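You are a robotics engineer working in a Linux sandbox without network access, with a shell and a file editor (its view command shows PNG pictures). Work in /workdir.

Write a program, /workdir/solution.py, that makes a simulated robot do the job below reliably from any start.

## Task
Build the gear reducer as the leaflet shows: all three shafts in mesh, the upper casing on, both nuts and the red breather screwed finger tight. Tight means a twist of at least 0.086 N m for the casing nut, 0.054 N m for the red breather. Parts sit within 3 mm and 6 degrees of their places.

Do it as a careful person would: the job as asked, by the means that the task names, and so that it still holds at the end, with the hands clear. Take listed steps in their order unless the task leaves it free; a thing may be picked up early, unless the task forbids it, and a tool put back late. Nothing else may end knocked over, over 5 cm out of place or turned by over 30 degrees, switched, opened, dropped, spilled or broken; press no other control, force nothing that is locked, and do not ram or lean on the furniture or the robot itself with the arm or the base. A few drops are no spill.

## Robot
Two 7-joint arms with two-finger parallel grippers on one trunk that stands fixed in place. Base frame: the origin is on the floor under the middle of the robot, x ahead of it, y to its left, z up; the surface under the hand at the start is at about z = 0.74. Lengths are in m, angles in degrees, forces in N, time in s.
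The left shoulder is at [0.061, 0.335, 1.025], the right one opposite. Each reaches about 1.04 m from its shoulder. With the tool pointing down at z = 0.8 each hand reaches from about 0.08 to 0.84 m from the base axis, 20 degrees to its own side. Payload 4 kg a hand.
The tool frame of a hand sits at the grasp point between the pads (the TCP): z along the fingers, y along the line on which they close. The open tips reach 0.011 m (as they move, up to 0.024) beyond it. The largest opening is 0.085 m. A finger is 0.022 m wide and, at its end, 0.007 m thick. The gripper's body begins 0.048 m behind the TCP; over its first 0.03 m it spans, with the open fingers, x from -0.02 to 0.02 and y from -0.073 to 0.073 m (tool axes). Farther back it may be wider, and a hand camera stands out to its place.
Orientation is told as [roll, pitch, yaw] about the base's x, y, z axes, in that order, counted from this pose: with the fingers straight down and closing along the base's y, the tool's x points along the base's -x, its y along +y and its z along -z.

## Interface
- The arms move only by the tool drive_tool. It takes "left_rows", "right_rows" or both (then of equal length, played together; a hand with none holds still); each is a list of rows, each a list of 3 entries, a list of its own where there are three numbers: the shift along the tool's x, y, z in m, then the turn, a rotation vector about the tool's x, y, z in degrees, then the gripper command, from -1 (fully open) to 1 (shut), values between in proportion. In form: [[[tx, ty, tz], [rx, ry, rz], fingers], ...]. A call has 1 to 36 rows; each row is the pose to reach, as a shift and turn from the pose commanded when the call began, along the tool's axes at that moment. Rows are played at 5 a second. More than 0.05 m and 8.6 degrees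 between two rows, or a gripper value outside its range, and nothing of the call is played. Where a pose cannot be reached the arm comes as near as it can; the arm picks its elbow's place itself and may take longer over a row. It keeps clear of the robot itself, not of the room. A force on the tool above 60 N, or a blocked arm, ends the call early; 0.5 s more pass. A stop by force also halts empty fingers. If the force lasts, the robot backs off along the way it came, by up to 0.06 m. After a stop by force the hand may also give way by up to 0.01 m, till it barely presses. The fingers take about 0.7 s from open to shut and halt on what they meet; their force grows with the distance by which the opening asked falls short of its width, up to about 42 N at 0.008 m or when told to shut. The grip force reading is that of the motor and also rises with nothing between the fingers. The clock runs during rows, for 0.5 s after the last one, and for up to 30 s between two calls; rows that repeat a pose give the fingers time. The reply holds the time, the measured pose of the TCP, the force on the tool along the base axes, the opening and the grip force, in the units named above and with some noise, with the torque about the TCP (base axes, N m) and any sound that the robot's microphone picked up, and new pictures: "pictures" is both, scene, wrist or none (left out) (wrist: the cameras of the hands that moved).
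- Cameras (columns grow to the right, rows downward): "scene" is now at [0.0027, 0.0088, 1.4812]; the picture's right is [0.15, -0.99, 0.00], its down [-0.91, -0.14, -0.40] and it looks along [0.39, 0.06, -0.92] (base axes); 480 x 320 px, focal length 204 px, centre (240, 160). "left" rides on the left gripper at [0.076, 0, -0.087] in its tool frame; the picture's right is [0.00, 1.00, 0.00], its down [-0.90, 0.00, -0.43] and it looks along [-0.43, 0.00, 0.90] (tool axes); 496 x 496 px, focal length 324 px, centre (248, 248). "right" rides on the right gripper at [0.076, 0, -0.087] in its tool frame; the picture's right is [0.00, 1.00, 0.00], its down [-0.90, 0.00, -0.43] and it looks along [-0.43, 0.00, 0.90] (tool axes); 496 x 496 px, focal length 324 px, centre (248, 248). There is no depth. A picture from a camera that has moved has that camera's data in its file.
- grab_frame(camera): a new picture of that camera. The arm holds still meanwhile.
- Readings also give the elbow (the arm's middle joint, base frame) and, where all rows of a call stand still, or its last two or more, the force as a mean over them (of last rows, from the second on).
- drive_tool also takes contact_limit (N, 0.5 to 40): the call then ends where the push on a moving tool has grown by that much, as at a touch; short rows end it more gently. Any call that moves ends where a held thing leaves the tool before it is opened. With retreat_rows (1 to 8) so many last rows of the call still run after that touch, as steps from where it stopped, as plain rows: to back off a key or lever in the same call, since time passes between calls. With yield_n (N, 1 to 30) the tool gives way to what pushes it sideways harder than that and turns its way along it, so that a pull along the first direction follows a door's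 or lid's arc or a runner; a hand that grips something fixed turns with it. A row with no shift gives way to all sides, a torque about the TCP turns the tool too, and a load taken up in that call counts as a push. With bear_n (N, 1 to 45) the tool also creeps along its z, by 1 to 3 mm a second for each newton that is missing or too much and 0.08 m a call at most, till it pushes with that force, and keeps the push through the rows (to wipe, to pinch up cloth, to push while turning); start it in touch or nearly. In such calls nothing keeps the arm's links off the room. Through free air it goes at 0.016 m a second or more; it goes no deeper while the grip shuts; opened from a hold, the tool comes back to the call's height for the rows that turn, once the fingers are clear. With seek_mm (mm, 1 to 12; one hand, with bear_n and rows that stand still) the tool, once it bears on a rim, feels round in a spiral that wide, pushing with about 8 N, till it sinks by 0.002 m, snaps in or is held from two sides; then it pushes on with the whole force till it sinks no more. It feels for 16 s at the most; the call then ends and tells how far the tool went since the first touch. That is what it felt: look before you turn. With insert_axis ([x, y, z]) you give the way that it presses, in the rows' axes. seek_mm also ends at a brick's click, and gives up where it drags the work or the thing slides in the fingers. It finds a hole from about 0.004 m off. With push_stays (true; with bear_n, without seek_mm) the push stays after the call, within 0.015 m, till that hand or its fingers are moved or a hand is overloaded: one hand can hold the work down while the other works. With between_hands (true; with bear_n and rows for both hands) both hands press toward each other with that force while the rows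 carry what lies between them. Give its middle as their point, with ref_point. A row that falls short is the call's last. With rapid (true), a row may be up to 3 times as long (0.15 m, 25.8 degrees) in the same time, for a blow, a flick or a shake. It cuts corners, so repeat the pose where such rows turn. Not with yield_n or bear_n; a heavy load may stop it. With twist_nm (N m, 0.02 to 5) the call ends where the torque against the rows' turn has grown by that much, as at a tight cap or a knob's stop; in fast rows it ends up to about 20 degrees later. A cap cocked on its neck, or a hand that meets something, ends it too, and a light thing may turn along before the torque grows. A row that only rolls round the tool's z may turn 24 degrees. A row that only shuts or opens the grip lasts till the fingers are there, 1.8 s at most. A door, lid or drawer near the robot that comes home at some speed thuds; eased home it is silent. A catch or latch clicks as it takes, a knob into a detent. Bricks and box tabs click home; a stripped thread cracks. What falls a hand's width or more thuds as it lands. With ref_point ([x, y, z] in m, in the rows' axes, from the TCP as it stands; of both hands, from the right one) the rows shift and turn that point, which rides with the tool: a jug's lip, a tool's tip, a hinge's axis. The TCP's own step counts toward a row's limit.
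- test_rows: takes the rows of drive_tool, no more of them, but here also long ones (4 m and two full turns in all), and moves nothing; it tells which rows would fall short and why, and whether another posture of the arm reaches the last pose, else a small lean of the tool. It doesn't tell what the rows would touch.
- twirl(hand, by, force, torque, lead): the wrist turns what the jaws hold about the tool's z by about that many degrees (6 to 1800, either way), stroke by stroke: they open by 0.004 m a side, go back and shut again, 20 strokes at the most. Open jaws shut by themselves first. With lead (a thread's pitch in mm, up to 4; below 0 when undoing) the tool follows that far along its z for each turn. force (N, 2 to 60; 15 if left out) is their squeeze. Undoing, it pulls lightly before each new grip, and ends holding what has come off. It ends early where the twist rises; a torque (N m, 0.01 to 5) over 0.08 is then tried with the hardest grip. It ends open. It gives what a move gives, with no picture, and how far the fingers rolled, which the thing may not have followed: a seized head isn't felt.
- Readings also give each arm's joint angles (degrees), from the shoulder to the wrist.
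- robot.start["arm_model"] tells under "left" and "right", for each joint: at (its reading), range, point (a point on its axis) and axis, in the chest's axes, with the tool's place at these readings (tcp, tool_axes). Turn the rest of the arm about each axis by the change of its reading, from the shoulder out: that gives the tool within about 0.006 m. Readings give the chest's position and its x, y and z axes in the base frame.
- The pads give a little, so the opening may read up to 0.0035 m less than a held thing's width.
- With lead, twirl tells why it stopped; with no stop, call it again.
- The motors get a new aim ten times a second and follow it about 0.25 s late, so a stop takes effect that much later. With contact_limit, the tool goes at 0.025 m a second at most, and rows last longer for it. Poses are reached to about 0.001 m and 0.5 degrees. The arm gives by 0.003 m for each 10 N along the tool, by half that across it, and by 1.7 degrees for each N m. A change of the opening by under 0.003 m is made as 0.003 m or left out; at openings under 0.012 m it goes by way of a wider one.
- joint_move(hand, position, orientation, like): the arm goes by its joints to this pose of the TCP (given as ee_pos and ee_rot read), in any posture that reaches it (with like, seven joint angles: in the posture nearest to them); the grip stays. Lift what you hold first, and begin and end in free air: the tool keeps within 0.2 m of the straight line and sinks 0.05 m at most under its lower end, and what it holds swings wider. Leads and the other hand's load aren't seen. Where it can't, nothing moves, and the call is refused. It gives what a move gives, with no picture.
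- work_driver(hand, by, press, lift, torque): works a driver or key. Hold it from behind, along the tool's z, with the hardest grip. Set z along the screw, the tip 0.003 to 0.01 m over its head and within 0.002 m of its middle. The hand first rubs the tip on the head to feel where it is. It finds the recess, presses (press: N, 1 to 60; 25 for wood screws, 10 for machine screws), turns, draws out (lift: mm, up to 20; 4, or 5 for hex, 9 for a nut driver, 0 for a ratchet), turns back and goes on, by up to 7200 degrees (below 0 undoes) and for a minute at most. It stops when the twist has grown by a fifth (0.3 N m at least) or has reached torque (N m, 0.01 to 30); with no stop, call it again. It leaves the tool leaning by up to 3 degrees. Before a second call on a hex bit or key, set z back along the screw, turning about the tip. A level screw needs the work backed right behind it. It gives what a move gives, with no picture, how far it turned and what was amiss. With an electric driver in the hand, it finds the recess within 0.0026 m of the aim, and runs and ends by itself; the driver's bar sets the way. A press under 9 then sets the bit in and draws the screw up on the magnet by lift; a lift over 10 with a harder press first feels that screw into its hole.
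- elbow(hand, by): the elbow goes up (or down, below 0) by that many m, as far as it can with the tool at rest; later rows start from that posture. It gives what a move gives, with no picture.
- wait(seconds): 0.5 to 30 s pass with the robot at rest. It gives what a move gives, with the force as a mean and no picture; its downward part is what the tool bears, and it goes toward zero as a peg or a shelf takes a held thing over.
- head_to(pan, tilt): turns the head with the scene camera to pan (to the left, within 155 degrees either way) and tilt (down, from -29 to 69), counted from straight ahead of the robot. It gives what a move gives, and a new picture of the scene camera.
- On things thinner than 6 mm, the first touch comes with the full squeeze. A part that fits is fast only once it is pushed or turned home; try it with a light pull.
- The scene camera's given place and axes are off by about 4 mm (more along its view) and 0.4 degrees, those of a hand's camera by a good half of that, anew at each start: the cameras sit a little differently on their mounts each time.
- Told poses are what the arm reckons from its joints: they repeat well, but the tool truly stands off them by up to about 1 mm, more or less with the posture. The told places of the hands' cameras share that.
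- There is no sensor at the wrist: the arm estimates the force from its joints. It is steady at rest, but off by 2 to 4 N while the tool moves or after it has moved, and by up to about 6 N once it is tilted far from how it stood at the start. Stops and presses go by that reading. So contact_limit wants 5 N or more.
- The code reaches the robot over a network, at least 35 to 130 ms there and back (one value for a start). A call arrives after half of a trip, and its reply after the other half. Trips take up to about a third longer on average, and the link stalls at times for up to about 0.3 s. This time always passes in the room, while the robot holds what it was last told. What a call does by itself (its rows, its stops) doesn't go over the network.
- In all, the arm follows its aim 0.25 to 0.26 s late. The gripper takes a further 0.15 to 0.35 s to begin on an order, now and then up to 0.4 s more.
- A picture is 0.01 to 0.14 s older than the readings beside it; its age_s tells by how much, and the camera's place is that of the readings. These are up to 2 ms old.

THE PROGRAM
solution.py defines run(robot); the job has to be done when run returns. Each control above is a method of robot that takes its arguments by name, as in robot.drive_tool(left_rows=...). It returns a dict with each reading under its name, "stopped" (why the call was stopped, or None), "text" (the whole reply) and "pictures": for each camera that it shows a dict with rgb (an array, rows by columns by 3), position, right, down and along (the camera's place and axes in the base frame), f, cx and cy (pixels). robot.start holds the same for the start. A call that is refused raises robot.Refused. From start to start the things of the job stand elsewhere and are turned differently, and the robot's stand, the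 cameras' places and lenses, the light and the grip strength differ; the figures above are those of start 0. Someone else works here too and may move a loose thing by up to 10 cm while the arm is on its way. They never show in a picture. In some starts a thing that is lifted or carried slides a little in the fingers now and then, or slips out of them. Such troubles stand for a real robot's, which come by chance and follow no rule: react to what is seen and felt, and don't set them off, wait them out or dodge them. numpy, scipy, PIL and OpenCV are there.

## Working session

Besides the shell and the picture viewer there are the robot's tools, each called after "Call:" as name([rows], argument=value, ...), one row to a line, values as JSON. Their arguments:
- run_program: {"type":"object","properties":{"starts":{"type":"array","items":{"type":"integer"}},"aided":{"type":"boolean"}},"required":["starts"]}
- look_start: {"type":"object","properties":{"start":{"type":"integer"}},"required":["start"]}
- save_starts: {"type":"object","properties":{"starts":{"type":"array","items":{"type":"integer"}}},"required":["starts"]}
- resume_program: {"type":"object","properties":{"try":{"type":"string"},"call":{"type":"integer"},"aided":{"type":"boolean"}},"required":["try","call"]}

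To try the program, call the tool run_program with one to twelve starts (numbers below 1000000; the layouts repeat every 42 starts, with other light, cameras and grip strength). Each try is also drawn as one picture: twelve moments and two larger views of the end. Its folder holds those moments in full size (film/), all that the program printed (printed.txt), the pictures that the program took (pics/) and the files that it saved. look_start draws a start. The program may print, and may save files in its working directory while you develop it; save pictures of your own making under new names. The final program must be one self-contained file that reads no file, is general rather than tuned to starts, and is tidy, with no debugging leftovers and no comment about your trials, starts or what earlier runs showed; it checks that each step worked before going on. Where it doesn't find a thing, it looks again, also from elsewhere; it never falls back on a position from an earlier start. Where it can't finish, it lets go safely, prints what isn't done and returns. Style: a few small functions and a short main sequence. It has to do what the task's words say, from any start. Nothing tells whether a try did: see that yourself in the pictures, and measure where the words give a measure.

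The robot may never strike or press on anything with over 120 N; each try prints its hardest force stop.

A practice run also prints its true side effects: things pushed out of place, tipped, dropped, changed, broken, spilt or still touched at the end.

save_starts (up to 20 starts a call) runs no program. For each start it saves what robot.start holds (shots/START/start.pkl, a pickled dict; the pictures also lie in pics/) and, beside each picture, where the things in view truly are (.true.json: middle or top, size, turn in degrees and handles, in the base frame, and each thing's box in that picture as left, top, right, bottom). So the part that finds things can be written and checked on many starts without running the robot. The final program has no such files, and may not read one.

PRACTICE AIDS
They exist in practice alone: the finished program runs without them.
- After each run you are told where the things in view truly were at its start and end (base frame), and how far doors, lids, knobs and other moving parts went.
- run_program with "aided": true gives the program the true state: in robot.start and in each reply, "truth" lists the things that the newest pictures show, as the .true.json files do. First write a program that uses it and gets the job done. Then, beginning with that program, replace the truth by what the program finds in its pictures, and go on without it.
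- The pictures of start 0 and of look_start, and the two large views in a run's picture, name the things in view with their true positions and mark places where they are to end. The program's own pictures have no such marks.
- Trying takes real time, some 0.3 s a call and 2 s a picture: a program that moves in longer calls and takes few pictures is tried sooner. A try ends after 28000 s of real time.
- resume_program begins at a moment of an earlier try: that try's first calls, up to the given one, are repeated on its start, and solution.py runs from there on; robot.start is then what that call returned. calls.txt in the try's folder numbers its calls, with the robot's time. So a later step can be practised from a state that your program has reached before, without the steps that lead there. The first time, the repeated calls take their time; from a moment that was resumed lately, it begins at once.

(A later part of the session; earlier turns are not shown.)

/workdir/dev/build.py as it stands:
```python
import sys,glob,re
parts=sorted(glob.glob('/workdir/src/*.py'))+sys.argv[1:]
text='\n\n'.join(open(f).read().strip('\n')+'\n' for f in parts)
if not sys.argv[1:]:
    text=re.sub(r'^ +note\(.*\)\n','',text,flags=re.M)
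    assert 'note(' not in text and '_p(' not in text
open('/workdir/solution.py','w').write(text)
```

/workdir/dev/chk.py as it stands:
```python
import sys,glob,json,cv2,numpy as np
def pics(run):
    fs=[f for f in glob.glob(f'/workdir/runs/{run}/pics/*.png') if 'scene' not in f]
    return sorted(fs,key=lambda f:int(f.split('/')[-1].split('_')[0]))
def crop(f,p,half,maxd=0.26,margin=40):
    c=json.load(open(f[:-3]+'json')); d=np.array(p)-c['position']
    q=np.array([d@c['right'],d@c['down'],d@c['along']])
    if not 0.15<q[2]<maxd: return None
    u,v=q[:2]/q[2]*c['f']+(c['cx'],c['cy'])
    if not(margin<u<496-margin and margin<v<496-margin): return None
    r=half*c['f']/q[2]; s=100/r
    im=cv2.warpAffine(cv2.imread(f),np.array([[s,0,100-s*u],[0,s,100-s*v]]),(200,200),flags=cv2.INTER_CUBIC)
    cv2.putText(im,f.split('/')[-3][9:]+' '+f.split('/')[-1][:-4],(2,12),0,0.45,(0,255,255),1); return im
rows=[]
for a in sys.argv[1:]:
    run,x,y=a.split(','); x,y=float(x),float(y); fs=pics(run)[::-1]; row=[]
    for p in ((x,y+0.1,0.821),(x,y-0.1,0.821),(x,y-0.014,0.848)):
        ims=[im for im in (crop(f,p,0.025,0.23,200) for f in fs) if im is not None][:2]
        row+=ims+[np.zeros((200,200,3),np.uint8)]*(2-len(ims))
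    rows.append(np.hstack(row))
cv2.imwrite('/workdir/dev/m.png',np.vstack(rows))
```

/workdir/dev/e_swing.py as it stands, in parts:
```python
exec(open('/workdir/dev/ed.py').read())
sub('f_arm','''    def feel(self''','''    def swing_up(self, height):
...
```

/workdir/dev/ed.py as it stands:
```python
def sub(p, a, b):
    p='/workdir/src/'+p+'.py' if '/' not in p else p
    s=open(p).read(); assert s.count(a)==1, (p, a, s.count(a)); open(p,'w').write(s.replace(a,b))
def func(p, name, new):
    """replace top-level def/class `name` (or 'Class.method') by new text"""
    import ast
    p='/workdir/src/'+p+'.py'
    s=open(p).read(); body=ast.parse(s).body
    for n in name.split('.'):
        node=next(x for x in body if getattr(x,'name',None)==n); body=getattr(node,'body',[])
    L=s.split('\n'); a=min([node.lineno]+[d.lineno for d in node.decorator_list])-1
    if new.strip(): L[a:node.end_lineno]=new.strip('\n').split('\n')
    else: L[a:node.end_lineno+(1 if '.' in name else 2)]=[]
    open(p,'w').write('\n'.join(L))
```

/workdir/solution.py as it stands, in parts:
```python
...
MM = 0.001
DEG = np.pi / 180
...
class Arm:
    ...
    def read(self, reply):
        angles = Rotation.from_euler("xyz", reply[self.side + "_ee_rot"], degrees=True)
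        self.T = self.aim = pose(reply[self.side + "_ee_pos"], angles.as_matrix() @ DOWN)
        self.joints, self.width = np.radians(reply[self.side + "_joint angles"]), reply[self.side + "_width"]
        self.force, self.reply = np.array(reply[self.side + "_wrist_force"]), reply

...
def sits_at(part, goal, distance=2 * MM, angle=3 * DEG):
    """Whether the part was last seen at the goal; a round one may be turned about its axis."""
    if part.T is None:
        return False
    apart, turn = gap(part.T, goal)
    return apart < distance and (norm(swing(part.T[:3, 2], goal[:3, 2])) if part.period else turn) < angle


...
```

View /workdir/dev/m.png

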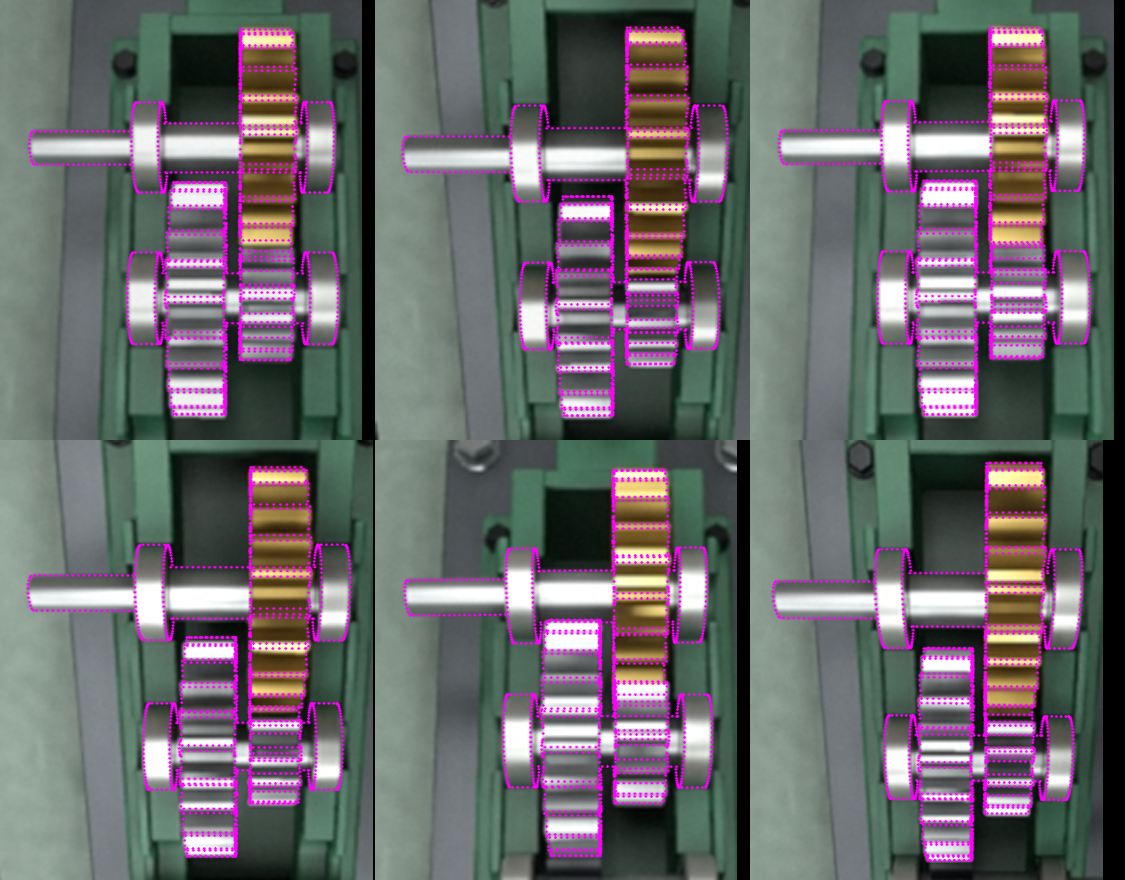

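```bash
cd /workdir && for f in $(grep -l "not in its seat" runs/0[2-5]*/log.txt); do echo == $f; grep -B4 -m3 "not in its seat" $f | grep "^#" | cut -c1-190; done; grep -c "not in its seat" runs/0[2-5]*/printed.txt | grep -v ":0"; grep -n "sits_at" src/h_steps.py
```

```text
== runs/020_start5/log.txt
# settle pinion shaft v[50, 51] [529.7, -55.2, 796.1] z[1.0, 0.007, 0.031] x[0.01, 0.853, -0.522] moved [-0.2, -0.9, 1.5] s[0.42, 0.5]
# true_up LOWER v[50, 51] [529.0, -108.2, 794.0] z[-0.0, -0.0, 1.0] x[-0.002, -1.0, -0.0] moved [-0.9, -0.7, 0.0] [-0.0, 0.0, -0.1] s[0.54, 0.52]
# settle output shaft v[50, 51] [528.5, -144.5, 796.2] z[-1.0, -0.0, 0.014] x[-0.013, -0.401, -0.916] moved [0.1, 1.7, 1.9] s[0.46, 0.59]
# seated [-0.7, 2.2, 0.4] z[0.002, 0.014, 1.0] x[0.401, -0.916, 0.012]
# MISHAP the output shaft is not in its seat
runs/020_start5/printed.txt:1
runs/055_start7010/printed.txt:2
331:def sits_at(part, goal, distance=2 * MM, angle=3 * DEG):
364:    if not sits_at(part, seat_of(job, part)):
374:        if not sits_at(shaft, seat_of(job, shaft)):
396:    if not sits_at(part, job.lower.T):
402:    if not sits_at(part, job.lower.T):
492:    return norm((part.T - seat)[:2, 3]) < 3.5 * MM and sits_at(part, seat, 0.012, 10 * DEG)
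511:    if not sits_at(part, seat, 2.5 * MM, 6 * DEG):
541:    if not any(sits_at(part, hole, 0.009, 12 * DEG) for hole in holes):
```

```bash
cd /workdir && python3 - <<'E'
exec(open('/workdir/dev/ed.py').read())
sub('h_steps','def sits_at(part, goal, distance=2 * MM,','def sits_at(part, goal, distance=2.5 * MM,')
sub('h_steps','sits_at(part, seat, 2.5 * MM, 6 * DEG)','sits_at(part, seat, angle=6 * DEG)')
E
python3 dev/build.py && cp -r src dev/src_059 && diff solution.py dev/final_candidate_055.py; awk 'length>120' solution.py | wc -l; grep -c -E "note\(|truth|pickle" solution.py; python3 -c "import solution"; cp solution.py dev/final_candidate_059.py
```

```text
884,890d883
<     def swing_up(self, height):
<         """Lifts the hand by turning the whole arm about its shoulder, which no limit of the wrist can stop."""
<         shoulder, out = self.pivots[1], self.T[:3, 3] - self.pivots[1]
<         turn = np.arcsin((height - shoulder[2]) / norm(out)) - np.arcsin(unit(out)[2])
<         axis = unit(np.cross(out, Z))
<         self.drive([turned(self.T, axis * angle, shoulder) for angle in np.linspace(0, turn, 24)], contact_limit=15)
< 
1131,1132d1123
<                 arm.swing_up(home[2, 3])
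<             if arm.T[2, 3] < 0.93:
1493c1484
< def sits_at(part, goal, distance=2.5 * MM, angle=3 * DEG):
---
> def sits_at(part, goal, distance=2 * MM, angle=3 * DEG):
1667c1658
<     if not sits_at(part, seat, angle=6 * DEG):
---
>     if not sits_at(part, seat, 2.5 * MM, 6 * DEG):
0
0
```

Call:
run_program(starts=[8005,8094,8233,8325,8416,8511])

```text
start 8005: the program ran to its end; ended at 1599 s after 633 calls; force stops 0; side effects: none; picture: runs/059_start8005/film.png
truly, at the start (base frame, m): output shaft middle [0.616, 0.329, 0.762], turned 135.0 degrees; countershaft middle [0.317, 0.118, 0.766], turned -162.0 degrees; pinion shaft middle [0.392, 0.487, 0.782], turned -73.0 degrees; upper casing middle [0.631, 0.02, 0.764], turned 92.0 degrees; casing nut middle [0.563, 0.044, 0.745], turned 48.0 degrees; red breather middle [0.351, 0.032, 0.75], turned 163.0 degrees; shaft rest middle [0.428, 0.416, 0.758], turned -73.0 degrees; plug block middle [0.445, -0.23, 0.746], turned -90.0 degrees
truly, at the end (base frame, m): upper casing middle [0.48, 0.092, 0.818], turned -90.0 degrees; red breather middle [0.48, 0.078, 0.848], turned -49.0 degrees; shaft rest middle [0.428, 0.417, 0.758], turned -73.0 degrees
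the left arm: stopped in row 27 (left hand): the held thing left the tool
the fingers missed the countershaft
the left arm: stopped in row 31 (left hand): the held thing left the tool
The gear reducer is built.

start 8094: the program ran to its end; ended at 1169 s after 397 calls; force stops 0; side effects: none; picture: runs/059_start8094/film.png
truly, at the start (base frame, m): output shaft middle [0.286, 0.292, 0.762], turned 18.0 degrees; countershaft middle [0.303, 0.121, 0.772], turned 136.0 degrees; pinion shaft middle [0.417, 0.404, 0.782], turned -53.0 degrees; upper casing middle [0.522, -0.268, 0.764], turned -58.0 degrees; casing nut middle [0.57, -0.017, 0.745], turned 146.0 degrees; red breather middle [0.327, -0.274, 0.75], turned 173.0 degrees; shaft rest middle [0.475, 0.35, 0.758], turned -53.0 degrees; plug block middle [0.395, -0.28, 0.746], turned -90.0 degrees; leaflet middle [0.756, 0.013, 0.873], turned -86.0 degrees
truly, at the end (base frame, m): output shaft middle [0.445, 0.005, 0.794], turned -90.0 degrees; pinion shaft middle [0.416, 0.095, 0.794], turned -90.0 degrees; upper casing middle [0.43, 0.042, 0.818], turned -90.0 degrees; casing nut middle [0.43, 0.142, 0.821], turned 174.0 degrees; red breather middle [0.43, 0.028, 0.848], turned -45.0 degrees; shaft rest middle [0.475, 0.35, 0.758], turned -53.0 degrees; plug block middle [0.395, -0.28, 0.746], turned -90.0 degrees
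The gear reducer is built.

start 8233: the program ran to its end; ended at 2209 s after 996 calls; force stops 0; side effects: none; picture: runs/059_start8233/film.png
truly, at the start (base frame, m): output shaft middle [0.737, 0.12, 0.762], turned -88.0 degrees; countershaft middle [0.746, -0.076, 0.772], turned 89.0 degrees; pinion shaft middle [0.554, 0.232, 0.782], turned -93.0 degrees; upper casing middle [0.681, -0.349, 0.764], turned -109.0 degrees; casing nut middle [0.698, -0.16, 0.745], turned 109.0 degrees; casing nut middle [0.49, -0.089, 0.745], turned -19.0 degrees; red breather middle [0.445, -0.233, 0.75], turned 71.0 degrees; shaft rest middle [0.563, 0.153, 0.758], turned -93.0 degrees; plug block middle [0.545, -0.43, 0.746], turned -90.0 degrees
truly, at the end (base frame, m): upper casing middle [0.58, -0.108, 0.818], turned -90.0 degrees; red breather middle [0.58, -0.122, 0.848], turned -18.0 degrees; plug block middle [0.545, -0.43, 0.746], turned -90.0 degrees
the right arm: stopped in row 27 (right hand): the held thing left the tool
the right arm: stopped in row 14 (right hand): the held thing left the tool
the right arm: stopped in row 14 (right hand): the held thing left the tool
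the fingers missed the red breather
the red breather is not where it was
the right arm: stopped in row 17 (right hand): the held thing left the tool
The gear reducer is built.

start 8325: the program ran to its end; ended at 1301 s after 484 calls; force stops 0; side effects: none; picture: runs/059_start8325/film.png
truly, at the start (base frame, m): output shaft middle [0.504, -0.035, 0.762], turned -171.0 degrees; countershaft middle [0.494, 0.132, 0.772], turned -96.0 degrees; pinion shaft middle [0.636, 0.256, 0.782], turned -110.0 degrees; upper casing middle [0.729, -0.436, 0.764], turned 67.0 degrees; casing nut middle [0.708, -0.235, 0.745], turned 26.0 degrees; casing nut middle [0.552, -0.293, 0.745], turned -43.0 degrees; red breather middle [0.581, -0.35, 0.75], turned -69.0 degrees; shaft rest middle [0.622, 0.178, 0.758], turned -110.0 degrees; plug block middle [0.545, -0.43, 0.746], turned -90.0 degrees
truly, at the end (base frame, m): upper casing middle [0.58, -0.108, 0.818], turned -90.0 degrees; red breather middle [0.58, -0.122, 0.848], turned -14.0 degrees; plug block middle [0.545, -0.43, 0.746], turned -90.0 degrees
the upper casing is not where it was
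The gear reducer is built.

start 8416: the program ran to its end; ended at 1181 s after 403 calls; force stops 0; side effects: none; picture: runs/059_start8416/film.png
truly, at the start (base frame, m): output shaft middle [0.643, -0.039, 0.762], turned -133.0 degrees; countershaft middle [0.597, 0.113, 0.772], turned 55.0 degrees; pinion shaft middle [0.437, 0.309, 0.782], turned -77.0 degrees; upper casing middle [0.626, -0.31, 0.764], turned 64.0 degrees; casing nut middle [0.506, -0.371, 0.745], turned 9.0 degrees; casing nut middle [0.379, -0.132, 0.745], turned 8.0 degrees; red breather middle [0.492, -0.243, 0.75], turned -13.0 degrees; plug block middle [0.445, -0.38, 0.746], turned -90.0 degrees; shaft rest middle [0.468, 0.236, 0.758], turned -77.0 degrees
truly, at the end (base frame, m): output shaft middle [0.495, -0.095, 0.794], turned -90.0 degrees; pinion shaft middle [0.467, -0.005, 0.794], turned -90.0 degrees; upper casing middle [0.48, -0.058, 0.818], turned -90.0 degrees; casing nut middle [0.48, 0.042, 0.821], turned 57.0 degrees; plug block middle [0.445, -0.38, 0.746], turned -90.0 degrees
The gear reducer is built.

start 8511: the program ran to its end; ended at 1211 s after 456 calls; force stops 0; side effects: none; picture: runs/059_start8511/film.png
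truly, at the start (base frame, m): output shaft middle [0.606, 0.114, 0.762], turned 31.0 degrees; countershaft middle [0.662, -0.095, 0.772], turned 180.0 degrees; pinion shaft middle [0.404, 0.284, 0.782], turned -102.0 degrees; upper casing middle [0.64, -0.3, 0.764], turned -95.0 degrees; casing nut middle [0.375, -0.339, 0.745], turned 95.0 degrees; casing nut middle [0.607, -0.022, 0.745], turned 141.0 degrees; red breather middle [0.551, -0.256, 0.75], turned 145.0 degrees; shaft rest middle [0.401, 0.205, 0.758], turned -102.0 degrees; plug block middle [0.445, -0.38, 0.746], turned -90.0 degrees
truly, at the end (base frame, m): upper casing middle [0.48, -0.058, 0.818], turned -90.0 degrees; red breather middle [0.48, -0.072, 0.848], turned -124.0 degrees; plug block middle [0.445, -0.38, 0.746], turned -90.0 degrees
the upper casing is not where it was
The gear reducer is built.
```

Call:
run_program(starts=[9034,9118,9203,9343,9472,9605])

```text
start 9034: the program ran to its end; ended at 1152 s after 397 calls; force stops 0; side effects: none; picture: runs/060_start9034/film.png
truly, at the start (base frame, m): output shaft middle [0.279, -0.153, 0.762], turned 49.0 degrees; countershaft middle [0.601, 0.091, 0.772], turned 58.0 degrees; pinion shaft middle [0.399, 0.294, 0.782], turned -104.0 degrees; upper casing middle [0.549, -0.153, 0.764], turned 70.0 degrees; casing nut middle [0.334, -0.004, 0.745], turned 131.0 degrees; casing nut middle [0.404, -0.237, 0.745], turned 83.0 degrees; red breather middle [0.481, -0.378, 0.75], turned 78.0 degrees; shaft rest middle [0.393, 0.215, 0.758], turned -104.0 degrees; plug block middle [0.395, -0.38, 0.746], turned -90.0 degrees; leaflet middle [0.802, -0.168, 0.873], turned -82.0 degrees
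truly, at the end (base frame, m): output shaft middle [0.446, -0.095, 0.794], turned -90.0 degrees; pinion shaft middle [0.417, -0.005, 0.794], turned -90.0 degrees; upper casing middle [0.43, -0.058, 0.818], turned -90.0 degrees; casing nut middle [0.43, 0.042, 0.821], turned -90.0 degrees; casing nut middle [0.43, -0.158, 0.821], turned -142.0 degrees; red breather middle [0.43, -0.072, 0.848], turned 174.0 degrees; plug block middle [0.395, -0.38, 0.746], turned -90.0 degrees
The gear reducer is built.

start 9118: the program ran to its end; ended at 1157 s after 397 calls; force stops 0; side effects: none; picture: runs/060_start9118/film.png
truly, at the start (base frame, m): output shaft middle [0.279, -0.153, 0.762], turned 49.0 degrees; countershaft middle [0.601, 0.091, 0.772], turned 58.0 degrees; pinion shaft middle [0.399, 0.294, 0.782], turned -104.0 degrees; upper casing middle [0.549, -0.153, 0.764], turned 70.0 degrees; casing nut middle [0.334, -0.004, 0.745], turned 131.0 degrees; casing nut middle [0.404, -0.237, 0.745], turned 83.0 degrees; red breather middle [0.482, -0.378, 0.75], turned 78.0 degrees; plug block middle [0.395, -0.38, 0.746], turned -90.0 degrees; leaflet middle [0.802, -0.168, 0.873], turned -82.0 degrees; shaft rest middle [0.393, 0.215, 0.758], turned -104.0 degrees
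truly, at the end (base frame, m): output shaft middle [0.445, -0.095, 0.794], turned -90.0 degrees; pinion shaft middle [0.417, -0.005, 0.794], turned -90.0 degrees; upper casing middle [0.43, -0.058, 0.818], turned -90.0 degrees; casing nut middle [0.43, 0.042, 0.821], turned -99.0 degrees; casing nut middle [0.43, -0.158, 0.821], turned -149.0 degrees; plug block middle [0.395, -0.38, 0.746], turned -90.0 degrees
The gear reducer is built.

start 9203: the program ran to its end; ended at 1268 s after 444 calls; force stops 0; side effects: none; picture: runs/060_start9203/film.png
truly, at the start (base frame, m): output shaft middle [0.368, 0.117, 0.762], turned 112.0 degrees; countershaft middle [0.391, -0.035, 0.772], turned -165.0 degrees; pinion shaft middle [0.663, 0.188, 0.782], turned -100.0 degrees; upper casing middle [0.673, -0.274, 0.764], turned 70.0 degrees; casing nut middle [0.338, -0.318, 0.745], turned -66.0 degrees; casing nut middle [0.378, -0.512, 0.745], turned 19.0 degrees; red breather middle [0.559, -0.307, 0.75], turned -135.0 degrees; plug block middle [0.495, -0.43, 0.746], turned -90.0 degrees; shaft rest middle [0.663, 0.109, 0.758], turned -100.0 degrees
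truly, at the end (base frame, m): output shaft middle [0.545, -0.145, 0.794], turned -90.0 degrees; countershaft middle [0.53, -0.1, 0.794], turned -90.0 degrees; pinion shaft middle [0.516, -0.055, 0.794], turned -90.0 degrees; upper casing middle [0.53, -0.108, 0.818], turned -90.0 degrees; red breather middle [0.53, -0.122, 0.848], turned -149.0 degrees; plug block middle [0.495, -0.43, 0.746], turned -90.0 degrees
The gear reducer is built.

start 9343: the program ran to its end; ended at 1300 s after 490 calls; force stops 0; side effects: none; picture: runs/060_start9343/film.png
truly, at the start (base frame, m): output shaft middle [0.473, 0.188, 0.762], turned -149.0 degrees; countershaft middle [0.716, 0.312, 0.772], turned -176.0 degrees; pinion shaft middle [0.608, 0.404, 0.782], turned -95.0 degrees; upper casing middle [0.73, -0.346, 0.764], turned 101.0 degrees; casing nut middle [0.618, -0.123, 0.745], turned -14.0 degrees; casing nut middle [0.489, -0.29, 0.745], turned 98.0 degrees; red breather middle [0.718, 0.06, 0.75], turned -77.0 degrees; plug block middle [0.545, -0.28, 0.746], turned -90.0 degrees; shaft rest middle [0.614, 0.325, 0.758], turned -95.0 degrees
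truly, at the end (base frame, m): upper casing middle [0.579, 0.042, 0.818], turned -90.0 degrees; red breather middle [0.579, 0.028, 0.848], turned -122.0 degrees
the countershaft is not where it was
The gear reducer is built.

start 9472: the program ran to its end; ended at 1402 s after 499 calls; force stops 0; side effects: none; picture: runs/060_start9472/film.png
truly, at the start (base frame, m): output shaft middle [0.585, 0.352, 0.762], turned -109.0 degrees; countershaft middle [0.313, 0.137, 0.772], turned 48.0 degrees; pinion shaft middle [0.363, 0.436, 0.782], turned -109.0 degrees; upper casing middle [0.595, -0.118, 0.764], turned 90.0 degrees; casing nut middle [0.478, -0.354, 0.745], turned 89.0 degrees; casing nut middle [0.291, -0.055, 0.745], turned 88.0 degrees; red breather middle [0.384, -0.135, 0.75], turned 47.0 degrees; shaft rest middle [0.351, 0.358, 0.758], turned -109.0 degrees; plug block middle [0.395, -0.28, 0.746], turned -90.0 degrees; leaflet middle [0.782, 0.172, 0.873], turned -95.0 degrees
truly, at the end (base frame, m): upper casing middle [0.43, 0.042, 0.818], turned -90.0 degrees; red breather middle [0.43, 0.028, 0.848], turned -46.0 degrees; shaft rest middle [0.351, 0.358, 0.758], turned -109.0 degrees; plug block middle [0.395, -0.28, 0.746], turned -90.0 degrees
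the red breather is not where it was
The gear reducer is built.

start 9605: the program ran to its end; ended at 1240 s after 459 calls; force stops 0; side effects: none; picture: runs/060_start9605/film.png
truly, at the start (base frame, m): output shaft middle [0.667, 0.137, 0.762], turned -16.0 degrees; countershaft middle [0.438, 0.292, 0.772], turned -79.0 degrees; pinion shaft middle [0.599, 0.386, 0.782], turned -93.0 degrees; upper casing middle [0.676, -0.126, 0.764], turned 92.0 degrees; casing nut middle [0.338, -0.217, 0.745], turned 48.0 degrees; casing nut middle [0.458, -0.183, 0.745], turned 22.0 degrees; red breather middle [0.416, -0.031, 0.75], turned -87.0 degrees; plug block middle [0.495, -0.28, 0.746], turned -90.0 degrees; shaft rest middle [0.609, 0.307, 0.758], turned -93.0 degrees
truly, at the end (base frame, m): upper casing middle [0.53, 0.042, 0.818], turned -90.0 degrees; red breather middle [0.53, 0.028, 0.848], turned -73.0 degrees; plug block middle [0.498, -0.281, 0.746], turned -90.0 degrees
the upper casing is not where it was
The gear reducer is built.
```

```bash
cd /workdir && A="059_start8005,0.48,0.092 059_start8094,0.43,0.042 059_start8233,0.58,-0.108 059_start8325,0.58,-0.108 059_start8416,0.48,-0.058 059_start8511,0.48,-0.058"; B="060_start9034,0.43,-0.058 060_start9118,0.43,-0.058 060_start9203,0.53,-0.108 060_start9343,0.58,0.042 060_start9472,0.43,0.042 060_start9605,0.53,0.042"
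python3 dev/chk.py $A; cp dev/m.png dev/m1.png; python3 dev/chk.py $B; cp dev/m.png dev/m2.png; python3 dev/chk2.py $A $B
python3 - <<'E'
import glob,cv2,numpy as np
ims=[]
for d in sorted(glob.glob('/workdir/runs/059_*')+glob.glob('/workdir/runs/060_*')):
    im=cv2.imread(sorted(glob.glob(d+'/film/*.png'))[-1]); im=cv2.resize(im,(480,320)); cv2.putText(im,d.split('start')[-1],(4,18),0,0.6,(0,255,255),2); ims.append(im)
cv2.imwrite('/workdir/dev/m3.png',np.vstack([np.hstack(ims[i:i+3]) for i in range(0,12,3)]))
E
cmp solution.py runs/060_start9605/solution.py && cmp solution.py runs/059_start8005/solution.py && echo identical
```

```text
identical
```

View /workdir/dev/m.png

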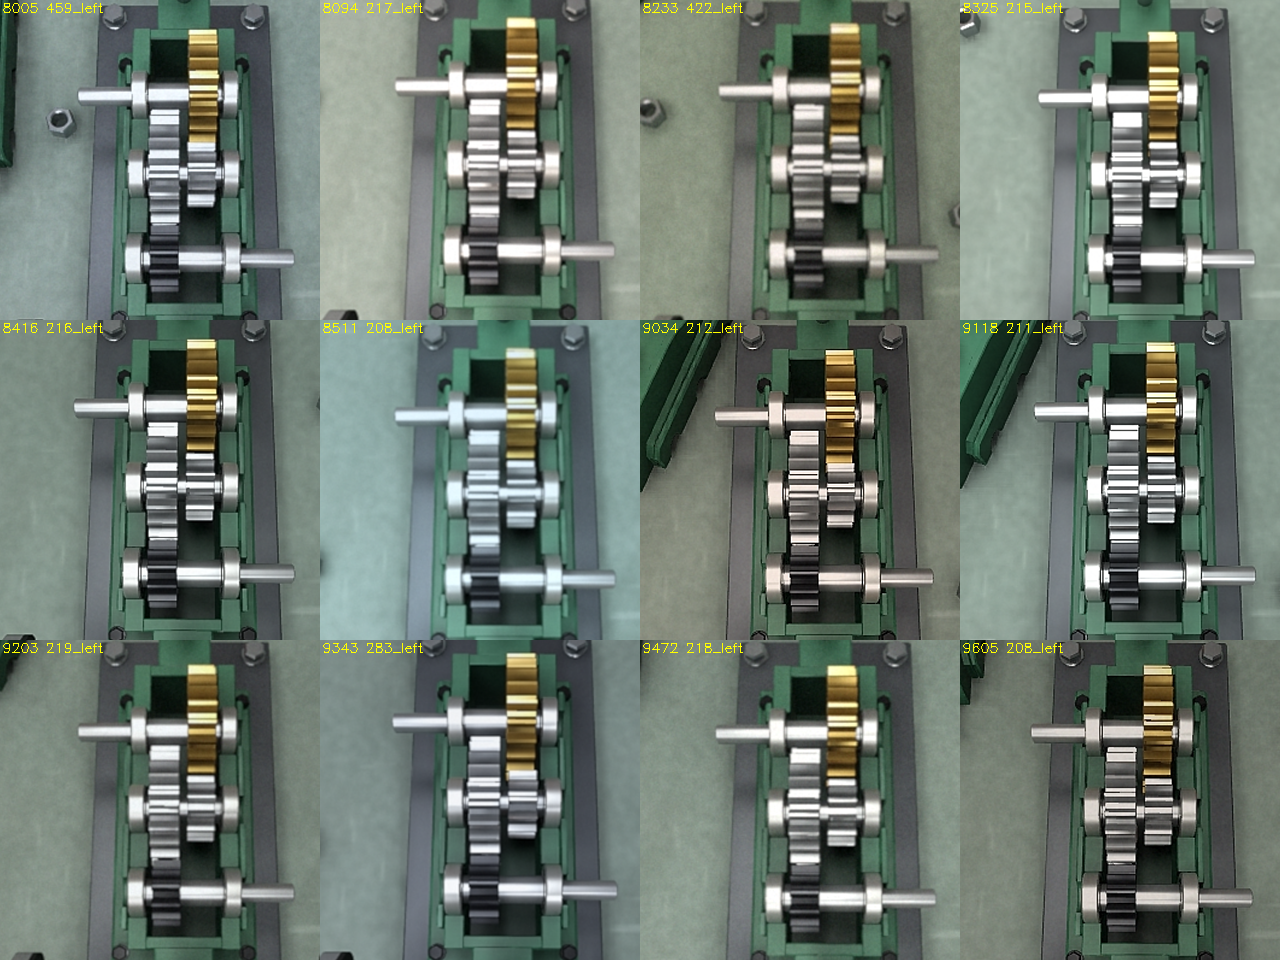

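View /workdir/dev/m1.png

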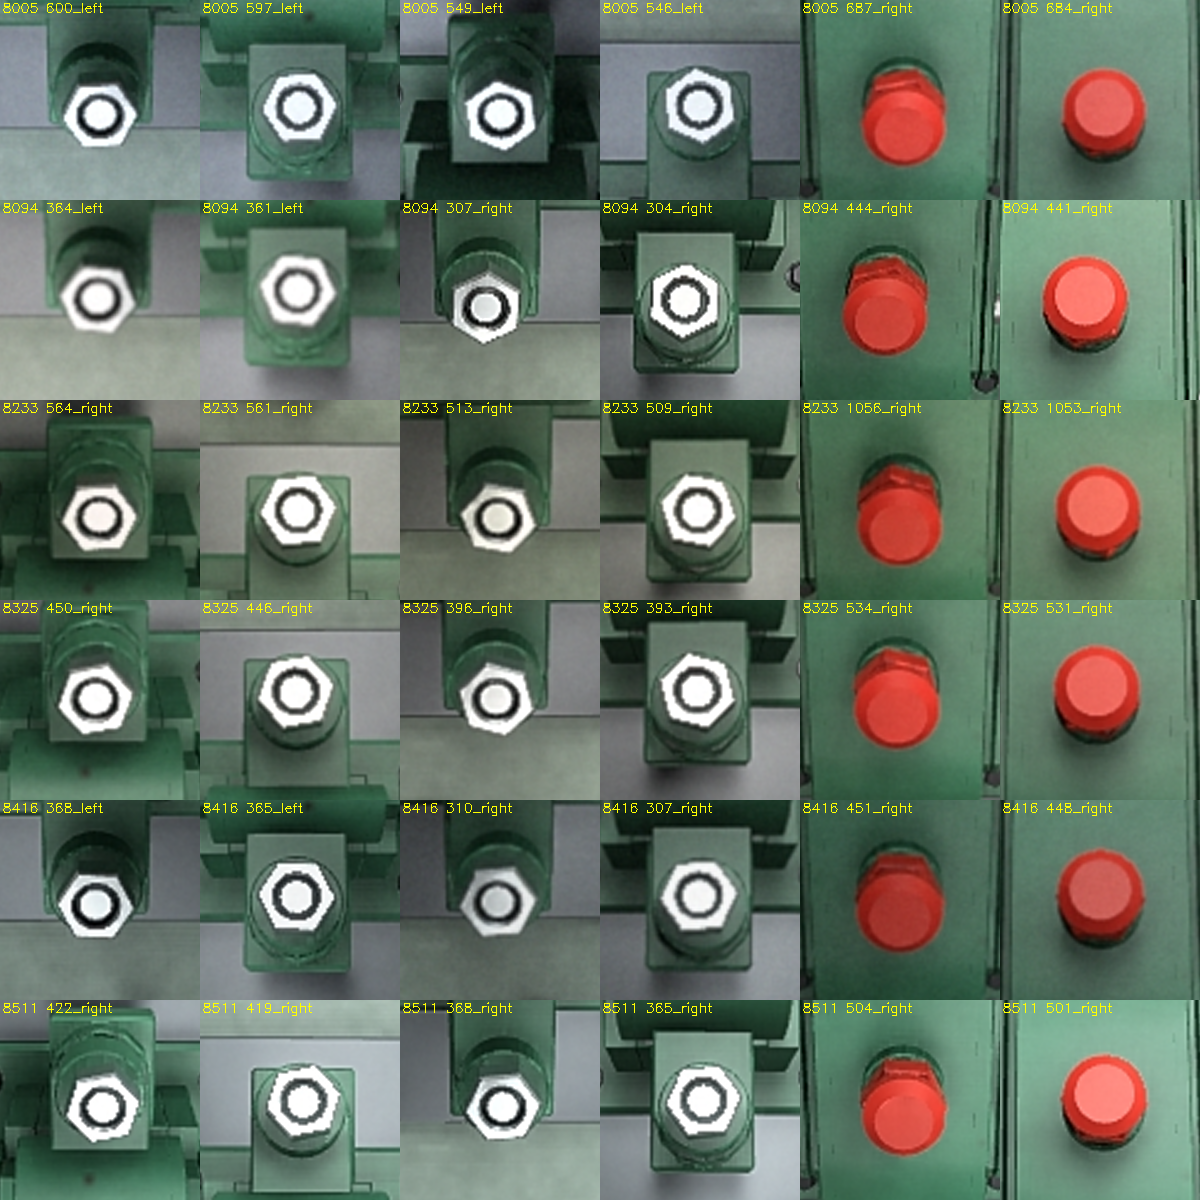

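View /workdir/dev/m2.png

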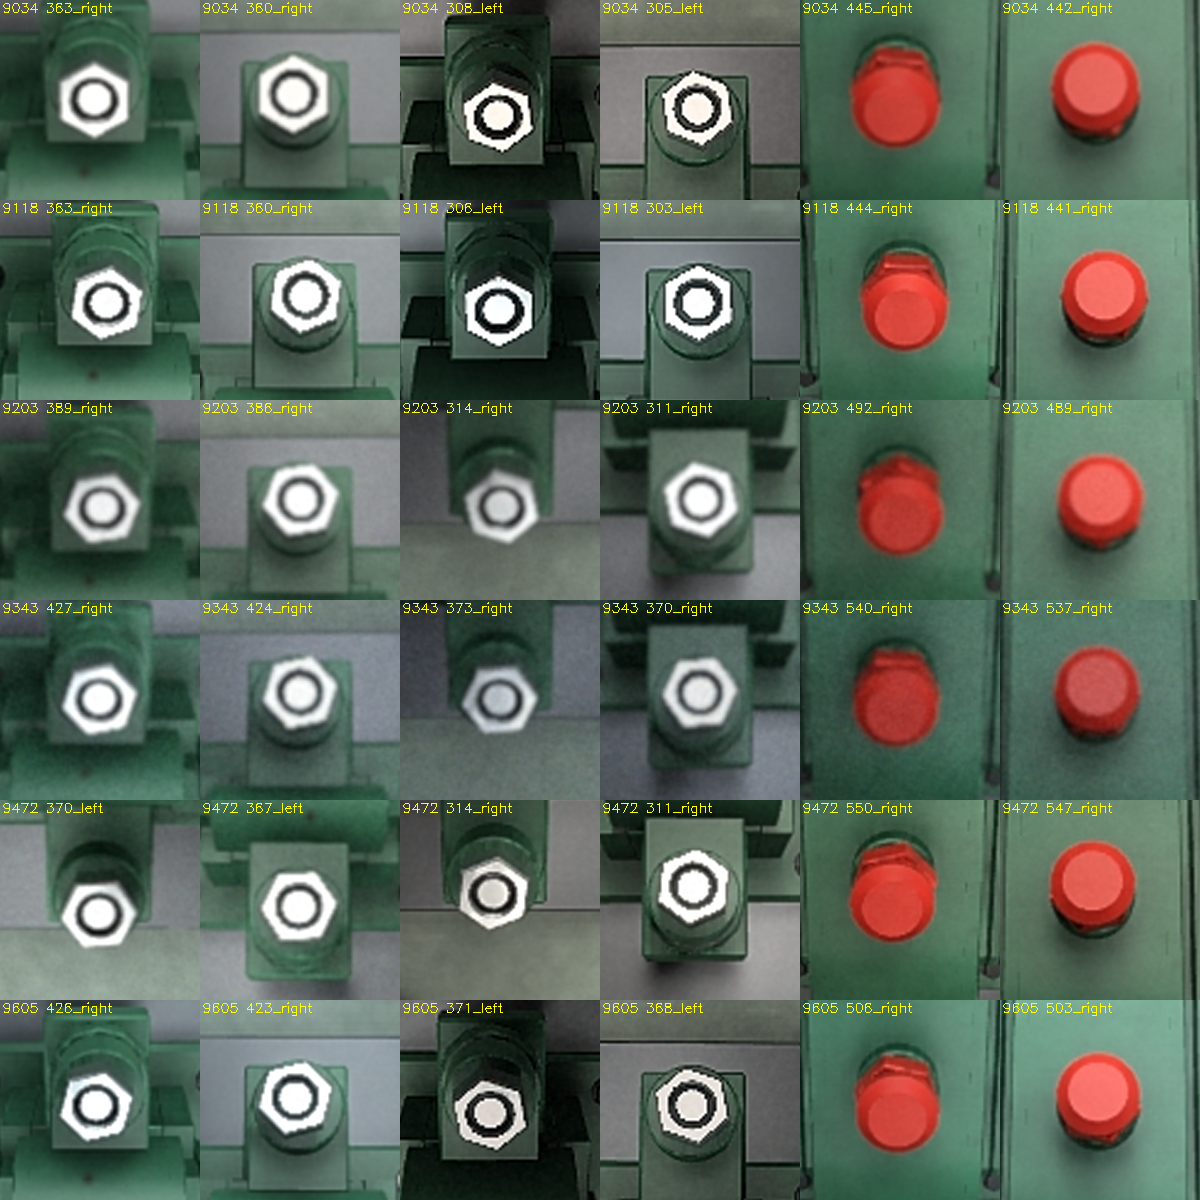

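View /workdir/dev/m3.png

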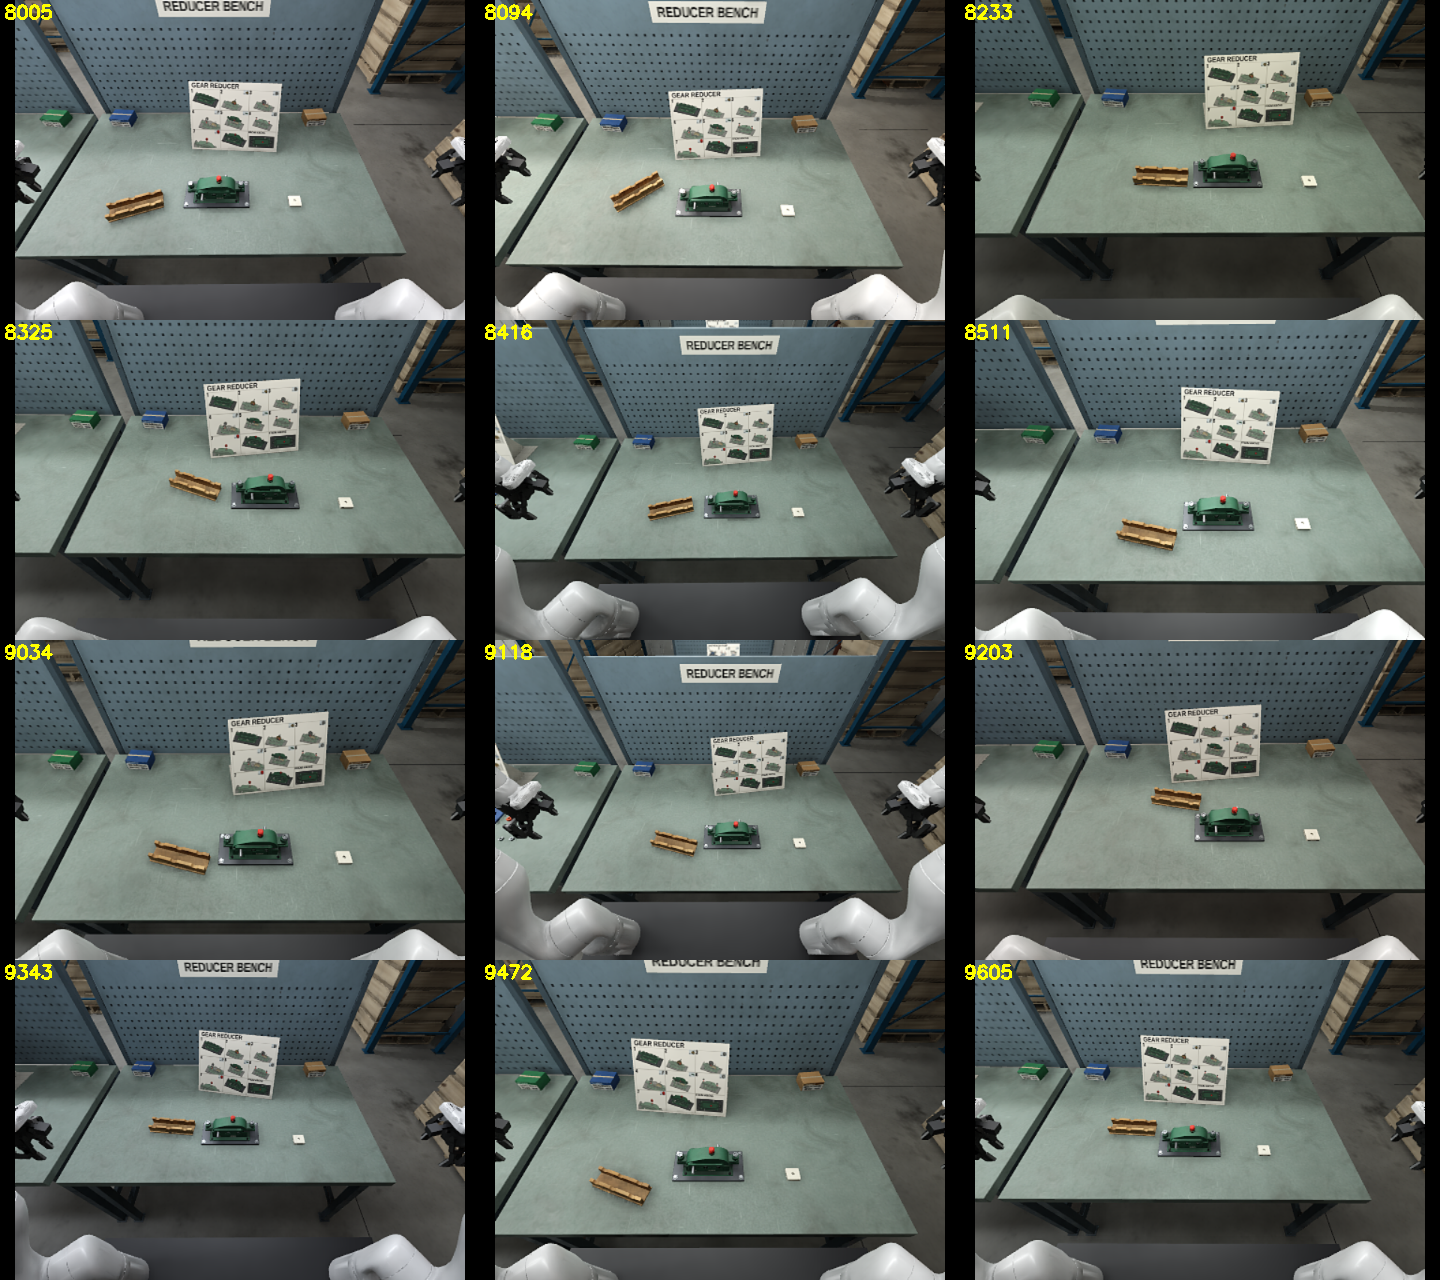

